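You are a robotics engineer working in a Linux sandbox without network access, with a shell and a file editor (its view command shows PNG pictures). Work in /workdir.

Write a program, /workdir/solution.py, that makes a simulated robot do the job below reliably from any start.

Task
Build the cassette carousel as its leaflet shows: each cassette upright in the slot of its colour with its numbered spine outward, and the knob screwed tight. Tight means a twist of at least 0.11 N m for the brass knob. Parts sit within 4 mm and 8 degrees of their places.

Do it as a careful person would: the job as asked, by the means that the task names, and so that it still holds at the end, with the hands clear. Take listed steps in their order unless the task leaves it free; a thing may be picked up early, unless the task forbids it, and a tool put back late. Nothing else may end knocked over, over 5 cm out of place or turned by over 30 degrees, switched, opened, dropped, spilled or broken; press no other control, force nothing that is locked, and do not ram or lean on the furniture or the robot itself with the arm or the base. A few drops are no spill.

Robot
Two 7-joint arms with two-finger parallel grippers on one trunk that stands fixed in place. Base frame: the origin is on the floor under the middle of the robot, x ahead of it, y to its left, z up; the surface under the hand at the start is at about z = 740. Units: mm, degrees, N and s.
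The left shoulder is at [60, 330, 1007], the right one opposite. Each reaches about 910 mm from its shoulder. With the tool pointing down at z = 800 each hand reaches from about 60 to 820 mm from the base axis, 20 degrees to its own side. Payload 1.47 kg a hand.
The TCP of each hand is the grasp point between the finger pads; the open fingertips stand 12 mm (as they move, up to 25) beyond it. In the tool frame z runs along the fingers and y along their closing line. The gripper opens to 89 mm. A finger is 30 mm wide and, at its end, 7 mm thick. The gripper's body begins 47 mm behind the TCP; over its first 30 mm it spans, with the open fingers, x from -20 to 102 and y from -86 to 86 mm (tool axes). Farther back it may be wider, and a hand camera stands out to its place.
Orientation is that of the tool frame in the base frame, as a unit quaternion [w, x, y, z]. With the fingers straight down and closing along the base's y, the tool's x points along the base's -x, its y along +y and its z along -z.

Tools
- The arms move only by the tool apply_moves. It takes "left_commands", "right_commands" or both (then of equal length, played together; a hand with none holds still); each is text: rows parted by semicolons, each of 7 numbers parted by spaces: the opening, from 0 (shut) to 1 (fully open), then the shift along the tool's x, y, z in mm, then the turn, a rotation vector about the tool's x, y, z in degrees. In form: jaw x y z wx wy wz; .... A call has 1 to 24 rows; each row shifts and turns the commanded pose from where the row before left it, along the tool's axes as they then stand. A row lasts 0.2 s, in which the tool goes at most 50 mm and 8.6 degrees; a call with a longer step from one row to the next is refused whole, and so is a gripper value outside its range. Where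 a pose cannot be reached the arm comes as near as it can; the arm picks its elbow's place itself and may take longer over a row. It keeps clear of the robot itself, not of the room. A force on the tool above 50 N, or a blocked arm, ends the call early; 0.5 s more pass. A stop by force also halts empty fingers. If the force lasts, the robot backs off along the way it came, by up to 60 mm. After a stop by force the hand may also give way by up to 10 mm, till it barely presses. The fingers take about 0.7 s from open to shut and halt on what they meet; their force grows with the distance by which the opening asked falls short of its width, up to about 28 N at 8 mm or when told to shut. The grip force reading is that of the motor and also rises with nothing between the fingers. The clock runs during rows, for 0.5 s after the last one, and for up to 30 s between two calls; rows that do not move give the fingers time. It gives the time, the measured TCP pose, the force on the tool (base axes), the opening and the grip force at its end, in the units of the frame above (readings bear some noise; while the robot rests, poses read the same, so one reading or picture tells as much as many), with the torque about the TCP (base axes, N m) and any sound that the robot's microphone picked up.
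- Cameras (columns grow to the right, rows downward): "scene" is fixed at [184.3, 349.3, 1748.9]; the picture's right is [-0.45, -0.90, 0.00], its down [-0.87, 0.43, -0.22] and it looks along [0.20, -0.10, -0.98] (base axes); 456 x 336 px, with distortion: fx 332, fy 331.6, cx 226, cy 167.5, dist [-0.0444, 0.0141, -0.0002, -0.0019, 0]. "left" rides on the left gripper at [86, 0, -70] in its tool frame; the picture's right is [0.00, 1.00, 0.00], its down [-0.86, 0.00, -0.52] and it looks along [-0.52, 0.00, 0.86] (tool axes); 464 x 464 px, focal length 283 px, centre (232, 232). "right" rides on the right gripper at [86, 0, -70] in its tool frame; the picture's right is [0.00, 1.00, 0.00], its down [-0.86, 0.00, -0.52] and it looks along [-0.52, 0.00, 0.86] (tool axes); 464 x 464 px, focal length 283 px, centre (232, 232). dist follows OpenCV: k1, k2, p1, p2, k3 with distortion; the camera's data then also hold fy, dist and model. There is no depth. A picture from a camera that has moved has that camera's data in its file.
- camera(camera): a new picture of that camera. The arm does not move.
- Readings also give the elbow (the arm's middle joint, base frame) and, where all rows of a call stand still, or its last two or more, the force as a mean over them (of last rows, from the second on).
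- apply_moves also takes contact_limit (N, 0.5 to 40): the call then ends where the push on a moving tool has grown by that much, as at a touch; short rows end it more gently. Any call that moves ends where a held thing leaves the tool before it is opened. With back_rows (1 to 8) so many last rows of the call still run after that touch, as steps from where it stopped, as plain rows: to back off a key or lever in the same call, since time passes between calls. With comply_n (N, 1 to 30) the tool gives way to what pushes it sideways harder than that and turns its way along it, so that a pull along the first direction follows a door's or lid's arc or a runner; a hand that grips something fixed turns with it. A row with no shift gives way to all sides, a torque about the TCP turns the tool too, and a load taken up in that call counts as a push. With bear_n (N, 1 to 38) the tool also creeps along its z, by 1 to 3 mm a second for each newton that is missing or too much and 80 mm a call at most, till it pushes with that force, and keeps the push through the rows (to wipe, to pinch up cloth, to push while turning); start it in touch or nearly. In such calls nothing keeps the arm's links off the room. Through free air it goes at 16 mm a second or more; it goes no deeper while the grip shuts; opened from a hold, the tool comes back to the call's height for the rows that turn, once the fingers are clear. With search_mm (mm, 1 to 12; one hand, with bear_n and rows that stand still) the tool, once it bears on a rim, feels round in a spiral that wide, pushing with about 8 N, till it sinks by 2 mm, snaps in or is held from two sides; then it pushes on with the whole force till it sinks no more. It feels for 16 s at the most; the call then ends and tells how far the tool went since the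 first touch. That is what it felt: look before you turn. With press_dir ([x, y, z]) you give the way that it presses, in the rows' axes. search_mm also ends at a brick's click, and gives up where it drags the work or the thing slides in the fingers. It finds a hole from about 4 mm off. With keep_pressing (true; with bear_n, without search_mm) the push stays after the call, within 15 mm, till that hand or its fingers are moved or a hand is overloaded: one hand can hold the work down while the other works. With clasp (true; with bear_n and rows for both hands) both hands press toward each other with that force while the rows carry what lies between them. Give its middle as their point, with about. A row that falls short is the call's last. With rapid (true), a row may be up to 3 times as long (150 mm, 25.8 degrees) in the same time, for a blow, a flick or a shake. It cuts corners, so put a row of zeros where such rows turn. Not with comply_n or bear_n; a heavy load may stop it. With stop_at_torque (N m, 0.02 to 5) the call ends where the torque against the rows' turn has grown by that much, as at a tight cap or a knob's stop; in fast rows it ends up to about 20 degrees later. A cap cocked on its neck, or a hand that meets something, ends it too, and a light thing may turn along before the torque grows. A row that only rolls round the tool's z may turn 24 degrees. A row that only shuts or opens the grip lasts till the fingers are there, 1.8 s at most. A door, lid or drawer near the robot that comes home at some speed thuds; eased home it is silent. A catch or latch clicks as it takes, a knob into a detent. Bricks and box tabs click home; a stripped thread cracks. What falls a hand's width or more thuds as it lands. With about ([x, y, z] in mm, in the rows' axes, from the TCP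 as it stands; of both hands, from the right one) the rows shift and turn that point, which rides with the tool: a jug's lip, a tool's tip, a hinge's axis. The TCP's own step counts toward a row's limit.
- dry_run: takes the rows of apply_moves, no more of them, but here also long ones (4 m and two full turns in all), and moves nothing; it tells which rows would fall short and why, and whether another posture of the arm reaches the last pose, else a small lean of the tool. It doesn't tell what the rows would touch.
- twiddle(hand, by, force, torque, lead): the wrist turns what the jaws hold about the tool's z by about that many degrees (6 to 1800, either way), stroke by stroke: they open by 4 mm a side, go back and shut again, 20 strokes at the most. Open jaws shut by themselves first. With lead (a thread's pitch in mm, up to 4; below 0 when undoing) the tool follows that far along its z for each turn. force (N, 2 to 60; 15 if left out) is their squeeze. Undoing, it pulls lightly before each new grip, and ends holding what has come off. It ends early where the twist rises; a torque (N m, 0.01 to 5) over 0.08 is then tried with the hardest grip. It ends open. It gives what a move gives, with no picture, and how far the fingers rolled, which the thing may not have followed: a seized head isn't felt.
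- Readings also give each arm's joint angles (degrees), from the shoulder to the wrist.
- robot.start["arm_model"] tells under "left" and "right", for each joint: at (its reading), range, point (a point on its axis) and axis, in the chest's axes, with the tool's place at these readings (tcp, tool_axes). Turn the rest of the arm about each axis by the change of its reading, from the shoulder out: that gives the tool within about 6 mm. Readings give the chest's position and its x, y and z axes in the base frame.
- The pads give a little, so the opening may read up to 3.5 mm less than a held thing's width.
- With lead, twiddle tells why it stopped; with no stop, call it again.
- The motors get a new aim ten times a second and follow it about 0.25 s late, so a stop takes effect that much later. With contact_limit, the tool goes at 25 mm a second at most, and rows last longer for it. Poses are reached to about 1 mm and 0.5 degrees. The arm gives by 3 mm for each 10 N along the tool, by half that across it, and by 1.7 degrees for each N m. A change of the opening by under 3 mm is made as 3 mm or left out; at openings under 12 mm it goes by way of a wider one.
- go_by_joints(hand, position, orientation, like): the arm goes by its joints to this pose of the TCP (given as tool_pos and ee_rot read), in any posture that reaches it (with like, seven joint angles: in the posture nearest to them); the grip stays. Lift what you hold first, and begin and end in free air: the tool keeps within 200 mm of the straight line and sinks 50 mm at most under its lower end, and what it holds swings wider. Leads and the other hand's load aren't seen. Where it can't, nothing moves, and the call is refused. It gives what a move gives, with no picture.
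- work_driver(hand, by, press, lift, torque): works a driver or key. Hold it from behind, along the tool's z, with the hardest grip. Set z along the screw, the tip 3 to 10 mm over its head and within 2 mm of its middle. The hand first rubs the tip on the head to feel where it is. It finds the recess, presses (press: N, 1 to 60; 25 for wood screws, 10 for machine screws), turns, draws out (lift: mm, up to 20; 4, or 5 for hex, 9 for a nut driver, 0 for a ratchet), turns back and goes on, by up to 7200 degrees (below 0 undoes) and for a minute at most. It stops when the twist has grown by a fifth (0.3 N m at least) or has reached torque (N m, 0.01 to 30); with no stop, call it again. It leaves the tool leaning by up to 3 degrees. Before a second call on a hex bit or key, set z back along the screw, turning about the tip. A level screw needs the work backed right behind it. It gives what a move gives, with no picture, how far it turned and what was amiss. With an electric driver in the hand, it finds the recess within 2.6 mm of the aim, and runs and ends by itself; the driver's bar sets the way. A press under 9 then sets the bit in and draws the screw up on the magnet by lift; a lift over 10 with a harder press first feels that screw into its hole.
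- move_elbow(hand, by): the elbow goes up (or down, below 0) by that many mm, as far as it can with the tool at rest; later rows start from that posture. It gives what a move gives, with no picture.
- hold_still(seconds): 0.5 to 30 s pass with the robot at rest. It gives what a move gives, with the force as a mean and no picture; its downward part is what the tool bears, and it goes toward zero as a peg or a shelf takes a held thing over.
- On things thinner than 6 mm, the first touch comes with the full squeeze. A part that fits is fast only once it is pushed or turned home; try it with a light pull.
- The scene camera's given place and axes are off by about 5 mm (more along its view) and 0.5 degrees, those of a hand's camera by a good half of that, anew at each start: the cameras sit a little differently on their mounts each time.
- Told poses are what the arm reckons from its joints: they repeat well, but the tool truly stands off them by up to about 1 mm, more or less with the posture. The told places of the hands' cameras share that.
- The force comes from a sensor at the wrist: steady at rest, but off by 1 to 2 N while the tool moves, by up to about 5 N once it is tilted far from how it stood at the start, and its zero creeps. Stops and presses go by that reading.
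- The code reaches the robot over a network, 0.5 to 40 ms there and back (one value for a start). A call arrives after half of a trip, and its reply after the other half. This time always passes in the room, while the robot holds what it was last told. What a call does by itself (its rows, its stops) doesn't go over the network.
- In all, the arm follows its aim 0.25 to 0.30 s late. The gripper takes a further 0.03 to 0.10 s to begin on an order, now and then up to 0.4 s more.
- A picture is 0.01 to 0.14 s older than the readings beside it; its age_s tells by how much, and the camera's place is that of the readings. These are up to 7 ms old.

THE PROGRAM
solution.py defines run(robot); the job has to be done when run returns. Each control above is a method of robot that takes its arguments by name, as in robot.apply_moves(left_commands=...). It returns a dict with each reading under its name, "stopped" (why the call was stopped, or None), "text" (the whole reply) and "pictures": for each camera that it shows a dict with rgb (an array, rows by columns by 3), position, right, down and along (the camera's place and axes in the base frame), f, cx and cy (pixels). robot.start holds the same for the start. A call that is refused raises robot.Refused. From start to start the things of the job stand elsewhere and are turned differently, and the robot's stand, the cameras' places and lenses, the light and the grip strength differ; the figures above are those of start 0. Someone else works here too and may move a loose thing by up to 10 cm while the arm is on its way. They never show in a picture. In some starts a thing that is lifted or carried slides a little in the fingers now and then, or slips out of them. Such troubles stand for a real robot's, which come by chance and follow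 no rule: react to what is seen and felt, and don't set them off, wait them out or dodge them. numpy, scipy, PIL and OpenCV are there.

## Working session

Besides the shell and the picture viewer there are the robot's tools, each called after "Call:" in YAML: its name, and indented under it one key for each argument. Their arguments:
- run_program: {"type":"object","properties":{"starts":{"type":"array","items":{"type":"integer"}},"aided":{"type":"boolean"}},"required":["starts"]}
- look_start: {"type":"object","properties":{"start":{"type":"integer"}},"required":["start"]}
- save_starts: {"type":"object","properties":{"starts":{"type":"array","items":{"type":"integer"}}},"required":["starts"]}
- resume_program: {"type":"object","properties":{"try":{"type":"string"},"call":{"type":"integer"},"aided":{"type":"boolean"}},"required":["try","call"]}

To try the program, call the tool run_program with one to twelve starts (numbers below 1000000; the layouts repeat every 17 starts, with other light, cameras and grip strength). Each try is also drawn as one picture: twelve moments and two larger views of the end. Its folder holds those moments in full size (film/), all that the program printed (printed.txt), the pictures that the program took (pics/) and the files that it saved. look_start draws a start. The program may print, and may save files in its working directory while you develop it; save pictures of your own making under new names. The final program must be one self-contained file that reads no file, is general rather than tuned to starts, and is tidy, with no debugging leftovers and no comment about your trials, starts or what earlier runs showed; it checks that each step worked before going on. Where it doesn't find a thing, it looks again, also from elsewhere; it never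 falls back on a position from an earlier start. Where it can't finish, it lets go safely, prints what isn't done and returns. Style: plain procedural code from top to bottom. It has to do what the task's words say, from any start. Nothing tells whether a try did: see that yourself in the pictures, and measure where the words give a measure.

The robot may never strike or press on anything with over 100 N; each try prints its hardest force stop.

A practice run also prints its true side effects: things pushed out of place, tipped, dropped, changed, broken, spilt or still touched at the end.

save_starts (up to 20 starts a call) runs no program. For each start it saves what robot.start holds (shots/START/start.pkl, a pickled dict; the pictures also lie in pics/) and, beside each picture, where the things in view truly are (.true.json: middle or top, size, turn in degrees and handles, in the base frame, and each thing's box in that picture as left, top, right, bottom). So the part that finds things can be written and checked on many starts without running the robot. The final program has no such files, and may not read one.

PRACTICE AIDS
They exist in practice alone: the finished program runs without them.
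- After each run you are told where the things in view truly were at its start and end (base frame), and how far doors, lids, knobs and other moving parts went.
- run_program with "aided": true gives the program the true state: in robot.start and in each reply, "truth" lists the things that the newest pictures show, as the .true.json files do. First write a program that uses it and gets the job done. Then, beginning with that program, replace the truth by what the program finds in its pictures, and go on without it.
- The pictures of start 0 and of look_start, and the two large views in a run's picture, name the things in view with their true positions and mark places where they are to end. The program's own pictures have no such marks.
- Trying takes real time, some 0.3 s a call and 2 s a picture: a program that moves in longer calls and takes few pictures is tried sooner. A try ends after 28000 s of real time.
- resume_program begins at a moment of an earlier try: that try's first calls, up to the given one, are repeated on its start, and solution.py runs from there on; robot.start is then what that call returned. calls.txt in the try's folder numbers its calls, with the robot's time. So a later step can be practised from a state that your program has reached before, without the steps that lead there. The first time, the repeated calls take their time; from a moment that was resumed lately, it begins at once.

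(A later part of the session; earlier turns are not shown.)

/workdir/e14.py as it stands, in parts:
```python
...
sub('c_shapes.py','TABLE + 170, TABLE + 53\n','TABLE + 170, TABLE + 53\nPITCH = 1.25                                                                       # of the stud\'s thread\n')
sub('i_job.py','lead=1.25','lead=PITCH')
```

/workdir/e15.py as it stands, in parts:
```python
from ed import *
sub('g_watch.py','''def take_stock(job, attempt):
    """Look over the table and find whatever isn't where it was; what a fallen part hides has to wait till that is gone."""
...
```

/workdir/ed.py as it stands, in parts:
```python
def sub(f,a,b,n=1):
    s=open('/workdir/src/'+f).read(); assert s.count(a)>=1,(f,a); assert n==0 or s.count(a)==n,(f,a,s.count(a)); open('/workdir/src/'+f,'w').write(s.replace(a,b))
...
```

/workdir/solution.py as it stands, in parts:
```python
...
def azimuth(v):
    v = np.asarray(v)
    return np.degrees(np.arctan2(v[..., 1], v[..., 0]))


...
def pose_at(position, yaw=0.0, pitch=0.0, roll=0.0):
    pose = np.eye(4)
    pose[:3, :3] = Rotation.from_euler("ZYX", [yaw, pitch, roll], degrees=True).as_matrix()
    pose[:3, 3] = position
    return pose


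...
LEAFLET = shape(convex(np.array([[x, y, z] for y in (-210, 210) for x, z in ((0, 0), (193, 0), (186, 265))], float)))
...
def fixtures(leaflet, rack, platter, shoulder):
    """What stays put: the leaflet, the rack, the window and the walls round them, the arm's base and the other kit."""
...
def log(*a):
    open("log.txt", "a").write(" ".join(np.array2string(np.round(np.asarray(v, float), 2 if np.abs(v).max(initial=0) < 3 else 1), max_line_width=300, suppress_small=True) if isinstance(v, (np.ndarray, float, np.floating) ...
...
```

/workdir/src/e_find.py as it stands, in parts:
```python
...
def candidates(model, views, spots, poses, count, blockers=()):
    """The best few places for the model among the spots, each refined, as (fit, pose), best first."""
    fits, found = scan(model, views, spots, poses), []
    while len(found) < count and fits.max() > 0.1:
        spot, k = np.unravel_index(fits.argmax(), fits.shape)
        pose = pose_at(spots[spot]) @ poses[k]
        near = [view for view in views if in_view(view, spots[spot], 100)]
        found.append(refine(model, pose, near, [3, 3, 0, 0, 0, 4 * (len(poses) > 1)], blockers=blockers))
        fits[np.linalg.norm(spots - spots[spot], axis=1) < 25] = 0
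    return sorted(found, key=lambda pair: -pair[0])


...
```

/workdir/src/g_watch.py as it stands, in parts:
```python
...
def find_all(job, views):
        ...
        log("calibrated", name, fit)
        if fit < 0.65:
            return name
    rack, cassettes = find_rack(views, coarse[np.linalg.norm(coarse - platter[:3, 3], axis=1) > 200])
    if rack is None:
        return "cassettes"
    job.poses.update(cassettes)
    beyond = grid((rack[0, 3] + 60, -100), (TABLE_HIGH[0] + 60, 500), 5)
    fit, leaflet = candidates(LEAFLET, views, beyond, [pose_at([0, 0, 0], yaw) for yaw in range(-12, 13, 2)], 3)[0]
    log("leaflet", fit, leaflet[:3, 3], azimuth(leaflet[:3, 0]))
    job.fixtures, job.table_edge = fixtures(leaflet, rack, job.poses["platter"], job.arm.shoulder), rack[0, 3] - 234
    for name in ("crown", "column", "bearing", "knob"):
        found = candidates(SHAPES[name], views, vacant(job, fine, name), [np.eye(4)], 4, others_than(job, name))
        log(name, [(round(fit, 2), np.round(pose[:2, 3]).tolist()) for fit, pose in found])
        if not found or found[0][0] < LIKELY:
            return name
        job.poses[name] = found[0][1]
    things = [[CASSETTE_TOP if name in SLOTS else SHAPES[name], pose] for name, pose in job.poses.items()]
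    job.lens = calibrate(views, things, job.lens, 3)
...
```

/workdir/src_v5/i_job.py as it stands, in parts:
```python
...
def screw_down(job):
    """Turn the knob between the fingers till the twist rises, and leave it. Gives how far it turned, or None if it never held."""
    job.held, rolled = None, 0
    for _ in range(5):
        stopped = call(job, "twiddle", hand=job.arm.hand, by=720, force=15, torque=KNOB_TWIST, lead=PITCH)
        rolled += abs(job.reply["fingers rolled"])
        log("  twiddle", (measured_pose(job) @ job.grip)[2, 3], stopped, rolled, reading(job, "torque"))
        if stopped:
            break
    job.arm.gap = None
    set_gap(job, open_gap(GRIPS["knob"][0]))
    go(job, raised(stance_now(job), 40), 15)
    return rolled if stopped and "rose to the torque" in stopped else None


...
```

View /workdir/v/m.png

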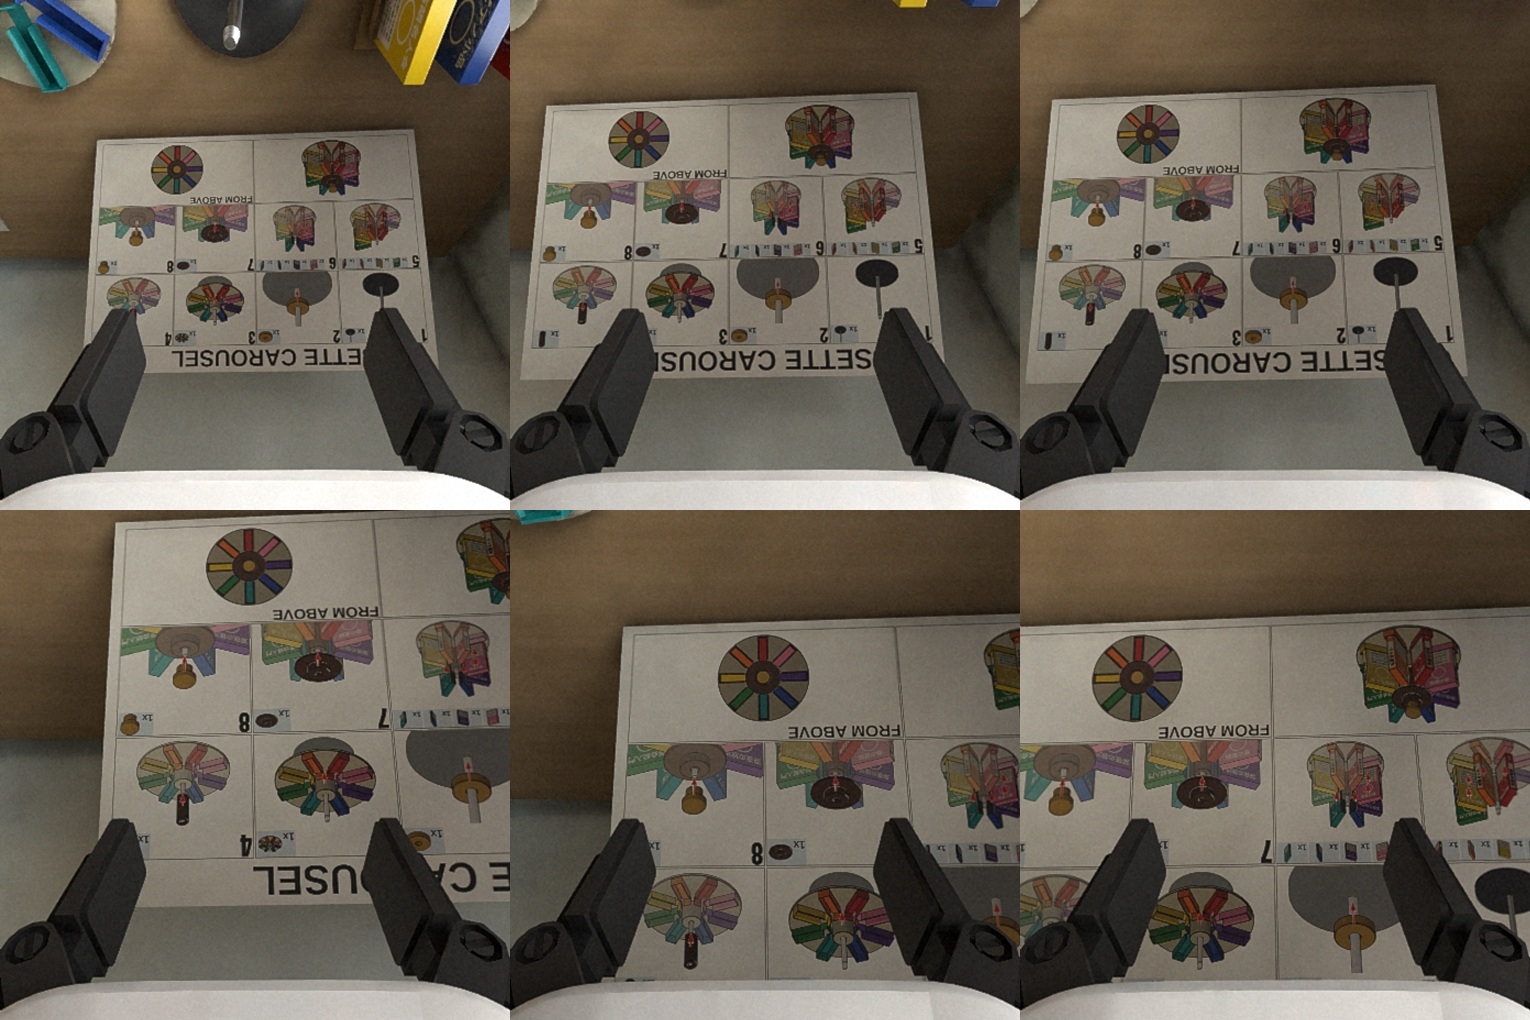

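```bash
cd /workdir && sed -n 110,213p src/d_vision.py; sed -n 110,220p src/e_find.py
```

```text
def in_view(view, point, margin=40):
    pixel = project(view, np.asarray(point, float))
    return bool(np.all(pixel > -margin) and np.all(pixel < np.array(view.rgb.shape[1::-1]) + margin))


def scan(model, views, spots, poses):
    """Try the model, lying as in each of the poses, at every spot; gives the fits, spots by poses."""
    sums = np.zeros((2, len(spots), len(poses)))
    tiles = np.unique(spots[:, :2] // 60, axis=0, return_inverse=True)[1].ravel()
    for tile in range(tiles.max() + 1):
        members = np.flatnonzero(tiles == tile)
        middle = spots[members].mean(0)
        shifts = (spots[members] - middle)[:, None].astype(np.float32)
        for view in views:
            if in_view(view, middle):
                for k, pose in enumerate(poses):
                    points, weights = outline(model, pose_at(middle) @ pose, view)
                    stride = len(points) // 70 + 1
                    sums[:, members, k] += match(view, view.soft, points[::stride] + shifts, weights[::stride] * stride)
    return sums[0] / (sums[1] + 4 * model.radius)


def refine(model, pose, views, spread, axes=np.eye(3), blockers=(), pivot=None):
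    """The best fit near this pose, and the pose that gives it. The spread is how far to shift along and turn about the axes."""
    random = np.random.default_rng(0)
    spread = np.array(spread, float)
    if pivot is None:
        pivot = placed(pose, [0, 0, model.height / 2])

    def moved(change):
        out = np.eye(4)
        out[:3, :3] = Rotation.from_rotvec(axes @ change[3:], degrees=True).as_matrix()
        out[:3, 3] = pivot - out[:3, :3] @ pivot + axes @ change[:3]
        return out @ pose

    mean, scatter = np.zeros(6), np.diag(spread)
    for turn in range(12):
        if turn % 4 == 0:
            base, lines = mean, [outline(model, moved(mean), view, blockers) for view in views]
        changes = mean + random.standard_normal((160, 6)) @ scatter
        slide, spin = (np.float32((changes - base)[:, k:k + 3] @ axes.T)[:, None] for k in (0, 3))
        sums = np.zeros((2, len(changes)))
        for view, (points, weights) in zip(views, lines):
            tried = points + slide + np.cross(np.radians(spin), points - np.float32(pivot + axes @ base[:3]))
            sums += match(view, view.soft if turn < 3 else view.sharp, tried, weights)
        fits = sums[0] / (sums[1] + model.radius * np.clip(len(views), 1, 4))
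        best = np.argsort(0.01 * np.sum((changes / np.maximum(spread, 1e-9)) ** 2, 1) - fits)[:20]
        scatter = 1.1 * np.linalg.qr((changes[best] - (changes[best].mean(0) + mean) / 2) / np.sqrt(20), "r")
        mean = changes[best].mean(0)
    return float(fits[best].mean()), moved(mean)



def edge_misses(view, points, weights, reach):
    """For outline points: how far across the outline the picture's edge lies, in pixels, how plain
    that edge is, and how the miss changes as the point moves along the camera's axes."""
    half = np.arctan2(weights[:, 1], weights[:, 0]) / 2
    normals = np.column_stack([np.cos(half), np.sin(half)])
    steps = np.arange(-reach, reach + 0.1, 0.5)
    found = sample(view.sharp, project(view, points)[:, None] + steps[:, None] * normals[:, None])
    strength = np.einsum("nsc,nc->ns", found, weights * [1, 1, 0]) / np.maximum(weights[:, 2:], 1e-6)
    peaks = (strength[:, 1:-1] > strength[:, :-2]) & (strength[:, 1:-1] >= strength[:, 2:])
    best = np.argmax(peaks * strength[:, 1:-1] * np.exp(-0.7 * (steps[1:-1] / reach) ** 2), 1)
    rows = np.arange(len(points))
    before, top, after = (strength[rows, best + k] for k in range(3))
    miss = steps[best + 1] + 0.25 * (after - before) / np.maximum(2 * top - before - after, 1e-6)
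    plain = peaks[rows, best] * np.clip(top - 0.4, 0, 1) * weights[:, 2] * (found[..., 2].min(1) > 0.9)
    seen = (points - view.position) @ view.axes.T
    slope = np.column_stack([normals, -np.sum(normals * seen[:, :2], 1) / seen[:, 2]]) * view.focal / seen[:, 2:]
    return np.clip(miss, -reach, reach), plain * (seen[:, 2] > 30), slope, seen


def calibrate(views, things, lens, reach):
    """How the camera sits on its mount, from things at rest on the table seen from several sides.

    The things, as [model, pose] pairs, and the views are corrected along the way. At first
    an outline may lie this many pixels off its edge.
    """
    prior = np.concatenate([[3, 3, 3, 0.3, 0.3, 0.3], np.tile([20, 20, 0.5, 10], len(things)),
                            np.tile([0.4, 0.4, 0.4, 0.04, 0.04, 0.04], len(views))])
    state = np.zeros(len(prior))
    state[:6] = lens
    first = [pose for _, pose in things]
    of_view = 6 + 4 * len(things) + 6 * np.arange(len(views))[:, None] + np.arange(6)
    for reach in np.geomspace(reach, 2, 4 + reach):
        normal, pull = np.diag(1.0 / prior ** 2), -state / prior ** 2
        for view, own in zip(views, of_view):
            view.axes, view.position = corrected(view, state[:6] + state[own])
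            for k, (model, pose) in enumerate(things):
                if not in_view(view, pose[:3, 3]):
                    continue
                points, weights = outline(model, pose, view)
                miss, plain, slope, seen = edge_misses(view, points, weights, reach)
                camera = -np.hstack([slope, np.radians(np.cross(seen, slope))])
                slide = slope @ view.axes
                jacobian = np.column_stack([camera, camera, slide, np.radians(np.cross(points - pose[:3, 3], slide)[:, 2])])
                trust = 0.2 * plain / (1 + (3 * miss / reach) ** 2) ** 2
                columns = np.concatenate([np.arange(6), own, 6 + 4 * k + np.arange(4)])
                normal[np.ix_(columns, columns)] += jacobian.T @ (jacobian * trust[:, None])
                pull[columns] += jacobian.T @ (trust * miss)
        state += np.linalg.solve(normal, pull)
        for thing, pose, change in zip(things, first, state[6:6 + 4 * len(things)].reshape(-1, 4)):
            thing[1] = pose_at(pose[:3, 3] + change[:3], change[3]) @ pose_at(-pose[:3, 3]) @ pose
    return state[:6]
def likeness(tints, colour, table):
    """How well tints agree with a cassette's colour, which gloss makes paler and light from the table warmer."""
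    hue = np.exp(1j * np.radians(HUES[SLOTS.index(colour)]))
    palest = abs(table) + 0.2 if abs(np.angle(table / hue, deg=True)) < 28 else 0.25
    along = np.array([tints, tints - 0.4 * table]) / hue
    return np.exp(-np.abs(along - np.clip(along.real, palest, 0.9)).min(0) / 0.05)


def colour_maps(view, name, table, others, alike):
    """Where a picture shows this cassette's colour, where white, and where the lack of them counts.

    Other things or glare may hide the cassette. Alike holds, for each colour, the things
    that have it, or None if one of them may be anywhere.
    """
    tints, light = tints_in(view.rgb), view.rgb.max(-1) / np.median(view.rgb.max(-1))
    own, grey, wood = likeness(tints, name, table), *(np.exp(-np.abs(tints - share * table) / 0.05) for share in (0.3, 1))
    rivals = sum(likeness(tints, colour, table) * (1 if things is None else 3 * covered(view, things)) for colour, things in alike.items())
    whole = own + grey + wood + rivals + 0.03
    maps = np.dstack([own / whole, grey / whole * np.clip(3 * light - 1.8, 0, 1), 1 - 0.5 * covered(view, others)])
    maps[view.rgb.max(-1) > 246, 1:] *= [0, 0.1]
    return np.float32(maps * view.sharp[..., 2:])


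def stuff_maps(view, name, table, others, alike):
    """Where a picture shows what a round part is made of, leaving out things that look alike, and where the lack of it counts."""
    tints, likenesses = tints_in(view.rgb) * abs(table) / table, []
    for hue, palest, deepest in (STUFF[name], (0, 0.3 * abs(table), 1.25 * abs(table))):
        along = tints / np.exp(1j * np.radians(hue))
        likenesses.append(np.exp(-np.abs(along - np.clip(along.real, palest, deepest)) / 0.03))
    own = cv2.medianBlur(np.float32(likenesses[0] / (sum(likenesses) + 0.1)), 5) * (1 - 0.9 * covered(view, alike))
    return np.float32(np.dstack([own, 1 - 0.5 * covered(view, others)]) * view.sharp[..., 2:])


def skin_fits(views, maps, middles, turns):
    """How well the colours of a cassette fit the pictures, for each of these middles and turns."""
    middles, turns = np.float32(middles), np.float32(turns.as_matrix())
    points = middles[:, None] + SKIN.points @ turns.transpose(0, 2, 1)
    total = np.zeros(len(middles))
    for view, colours in zip(views, maps):
        facing = np.einsum("ni,nij->nj", unit(np.float32(view.position) - middles), turns) @ SKIN.normals.T
        total += np.einsum("np,npc,pc->n", np.maximum(facing - 0.15, 0) ** 0.7, sample(colours, project(view, points)), SKIN.weights)
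    return total / len(views) - 0.02 * np.maximum(TABLE - points[..., 2].min(1), 0)


def guess_by_colour(views, maps, spot, random):
    """A pose near this spot in which a cassette's colours fit the pictures."""
    flips = Rotation.from_euler("x", 180 * (np.arange(600)[:, None] >= 520), degrees=True)
    middles, turns = spot + 18 * random.standard_normal((1500, 3)), Rotation.random(1500, random)
    for spread in np.geomspace(12, 1.5, 16):
        parents = np.argsort(-skin_fits(views, maps, middles, turns))[np.arange(600) % 40]
        jolts = spread * random.standard_normal((600, 6)) * (np.arange(600) >= 40)[:, None]
        middles = middles[parents] + 0.6 * jolts[:, :3]
        turns = turns[parents] * Rotation.from_rotvec(jolts[:, 3:], degrees=True) * flips
    return pose_at(middles[0], *turns[0].as_euler("ZYX", degrees=True)) @ pose_at(-54.5 * UP)


def fit_cassette(views, maps, spot, blockers):
    """The fit and pose of a cassette that lies near this spot, whichever way; which side is its spine is left open."""
    random, found = np.random.default_rng(0), []
    maps = [cv2.GaussianBlur(colours, (0, 0), 2) for colours in maps]
    rests = [pose_at(z * UP, yaw, pitch, roll) @ pose_at(-54.5 * UP)
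             for z, pitch, roll in ((56, 0, 0), (36, 90, 0), (8.3, 0, 90)) for yaw in range(0, 180, 6)]
    guesses = [pose for _, pose in candidates(CASSETTE, views, grid(spot[:2] - 50, spot[:2] + 50, 3), rests, 3, blockers)]
    for pose in guesses + [guess_by_colour(views, maps, spot, random) for _ in range(6)]:
        for spread in ([3, 3, 3, 3, 3, 3], [1, 1, 1, 1, 1, 1]):
            fit, pose = refine(CASSETTE, pose, views, spread, blockers=blockers)
        ends = np.array([pose, pose @ pose_at(109 * UP, roll=180)])
        colours = skin_fits(views, maps, [placed(end, 54.5 * UP) for end in ends], Rotation.from_matrix(ends[:, :3, :3]))
        found.append((fit + colours.max(), fit * (colours.max() > 0.04), ends[np.argmax(colours)]))
        log("    skin", fit, colours, placed(pose, 54.5 * UP), lean_of(found[-1][2]))
    return max(found, key=lambda triple: triple[0])[1:]


def lying(model, leans, step):
    """Poses of a round part with these leans, toward every side, its middle over the origin and its lowest point at zero."""
    poses = []
    for lean in leans:
        pose = pose_at([0, 0, 0], 0, lean) @ pose_at(-model.height / 2 * UP)
        pose = pose_at(-placed(pose, model.corners)[:, 2].min() * UP) @ pose
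        poses += [pose_at([0, 0, 0], yaw) @ pose for yaw in range(0, 360 if lean % 180 else 1, step)]
    return poses


def stuff_share(model, pose, views, maps):
    """How much of what a round part in this pose would take up of the pictures has its colour."""
    seen = np.ones(2)
    for view, colours in zip(views, maps):
        seen += colours[cv2.erode(covered(view, [(model, pose)]), np.ones((5, 5), np.uint8)) > 0].sum(0)
    return min(seen[0] / seen[1], 1)


def fit_round(model, leans, views, maps, middles, blockers):
    """The fit and pose of a round part whose middle is near one of these, whichever way; standing on the table is the likeliest."""
    around = np.vstack([grid(middle[:2] - 12, middle[:2] + 13, 3, middle[2]) for middle in middles])
    found = [(fit + 0.08, fit, pose) for fit, pose in candidates(model, views, around * [1, 1, 0] + TABLE * UP, [np.eye(4)], 2, blockers)]
    for lean in leans:
        poses = lying(model, [lean], 12)
        spots = np.vstack([around + (z - placed(poses[0], model.height / 2 * UP)[2]) * UP for z in range(-15, 16, 3)])
        spots = np.unique(np.maximum(spots, [-np.inf, -np.inf, TABLE]), axis=0)
        fits = scan(model, views, spots, poses)
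        place, k = np.unravel_index(fits.argmax(), fits.shape)
        pose = pose_at(spots[place]) @ poses[k]
        for spread in ([2, 2, 2, 6, 6, 0], [1, 1, 1, 2, 2, 0]):
            fit, pose = refine(model, pose, views, spread, pose[:3, :3], blockers)
        found.append((fit + 0.06 * stands(pose) - 0.1 * max(TABLE - 1.5 - placed(pose, model.corners)[:, 2].min(), 0), fit, pose))
    shares = np.array([stuff_share(model, pose, views, maps) for _, _, pose in found])
    log("    round", [(round(fit, 2), round(lean_of(pose)), round(float(share), 2)) for (_, fit, pose), share in zip(found, shares)])
    best = np.argmax([worth for worth, _, _ in found] + 0.3 * shares + (shares > 0.15))
    return (found[best][1] + 0.3 * shares[best] - 0.1) * (shares[best] > 0.15), found[best][2]
```

```bash
cd /workdir && python3 - <<'E'
from ed import *
sub('g_watch.py','''    fit, leaflet = candidates(LEAFLET, views, beyond, [pose_at([0, 0, 0], yaw) for yaw in range(-12, 13, 2)], 3)[0]
    log("leaflet", fit, leaflet[:3, 3], azimuth(leaflet[:3, 0]))
    job.fixtures, job.table_edge = fixtures(leaflet, rack,''','''    found = candidates(LEAFLET, views, beyond, [pose_at([0, 0, 0], yaw) for yaw in range(-12, 13, 2)], 3)
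    if not found:
        return "leaflet"
    job.fixtures, job.table_edge = fixtures(found[0][1], rack,''')
sub('i_job.py','job.reply["fingers rolled"]','job.reply.get("fingers rolled", 0)')
sub('d_vision.py','''    for tile in range(tiles.max() + 1):''','''    for tile in np.unique(tiles):''')
sub('e_find.py','''    while len(found) < count and fits.max() > 0.1:''','''    while len(found) < count and fits.max(initial=0) > 0.1:''')
E
python3 final.py; rm -rf src_v6; cp -r src src_v6; grep -n "#" solution.py | cut -c1-170; grep -n "open(\|pickle\|truth\|import \|print(" solution.py
```

```text
unused top ['run']
2117 lines; longest 140
25:CAMERA = np.array([86.0, 0.0, -70.0])              # in the tool frame
37:# ---------------------------------------------------------------- geometry
143:# ---------------------------------------------------------------- the arms
314:# ---------------------------------------------------------------- shapes of the parts
366:SLOTS = ["red", "orange", "yellow", "green", "teal", "blue", "purple", "pink"]    # anticlockwise
368:BRASS, DARK_WOOD = (5, 0.48, 0.65), (-14, 0.3, 0.45)              # the hue less the table's, and the range of saturation
370:CASSETTE = shape(block((-34.5, 34.5), (-8.3, 8.3), (0, 109)))                      # the spine faces +x
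389:# Where each part belongs on the carousel, whose x runs along the red slot.
398:PITCH = 1.25                                                                       # of the stud's thread
400:# How wide each part is where it's gripped, and how far above its underside the fingers end.
405:# Where else a part can be gripped: its width there, how far that stretches to each side of its axis, and up it.
410:# The leans with which a part can be let go on the table, and how far each leaves it from standing right.
447:# ---------------------------------------------------------------- pictures
659:# ---------------------------------------------------------------- finding the parts
875:# ---------------------------------------------------------------- room to move
876:# What stands on the table is taken as upright prisms with rounded corners:
877:# rows of x, y, yaw, half length, half width, rounding and top.
1066:# ---------------------------------------------------------------- keeping track of the parts
1068:SURE, LIKELY = 0.8, 0.5        # how well an outline has to fit a picture
1263:# ---------------------------------------------------------------- finding what has fallen or been knocked
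1398:# ---------------------------------------------------------------- taking and setting down
1742:# ---------------------------------------------------------------- putting parts in
1835:# ---------------------------------------------------------------- the leaflet's steps
1837:KNOB_TWIST = 0.2               # N m; well over the 0.11 that counts as tight
11:from contextlib import suppress
12:from itertools import combinations, product
13:from types import SimpleNamespace
15:import cv2
16:import numpy as np
17:from scipy.optimize import linear_sum_assignment
18:from scipy.spatial import ConvexHull, KDTree
19:from scipy.spatial.transform import Rotation
2086:            print(f"At {step}: {trouble}.")
2096:            print(f"While clearing away: {trouble}.")
2122:        print(f"Stopped: {trouble}.")
2123:    print(f"Not done: {', '.join(not_done(job))}." if not_done(job) else "The carousel is built and its knob is tight.")
```

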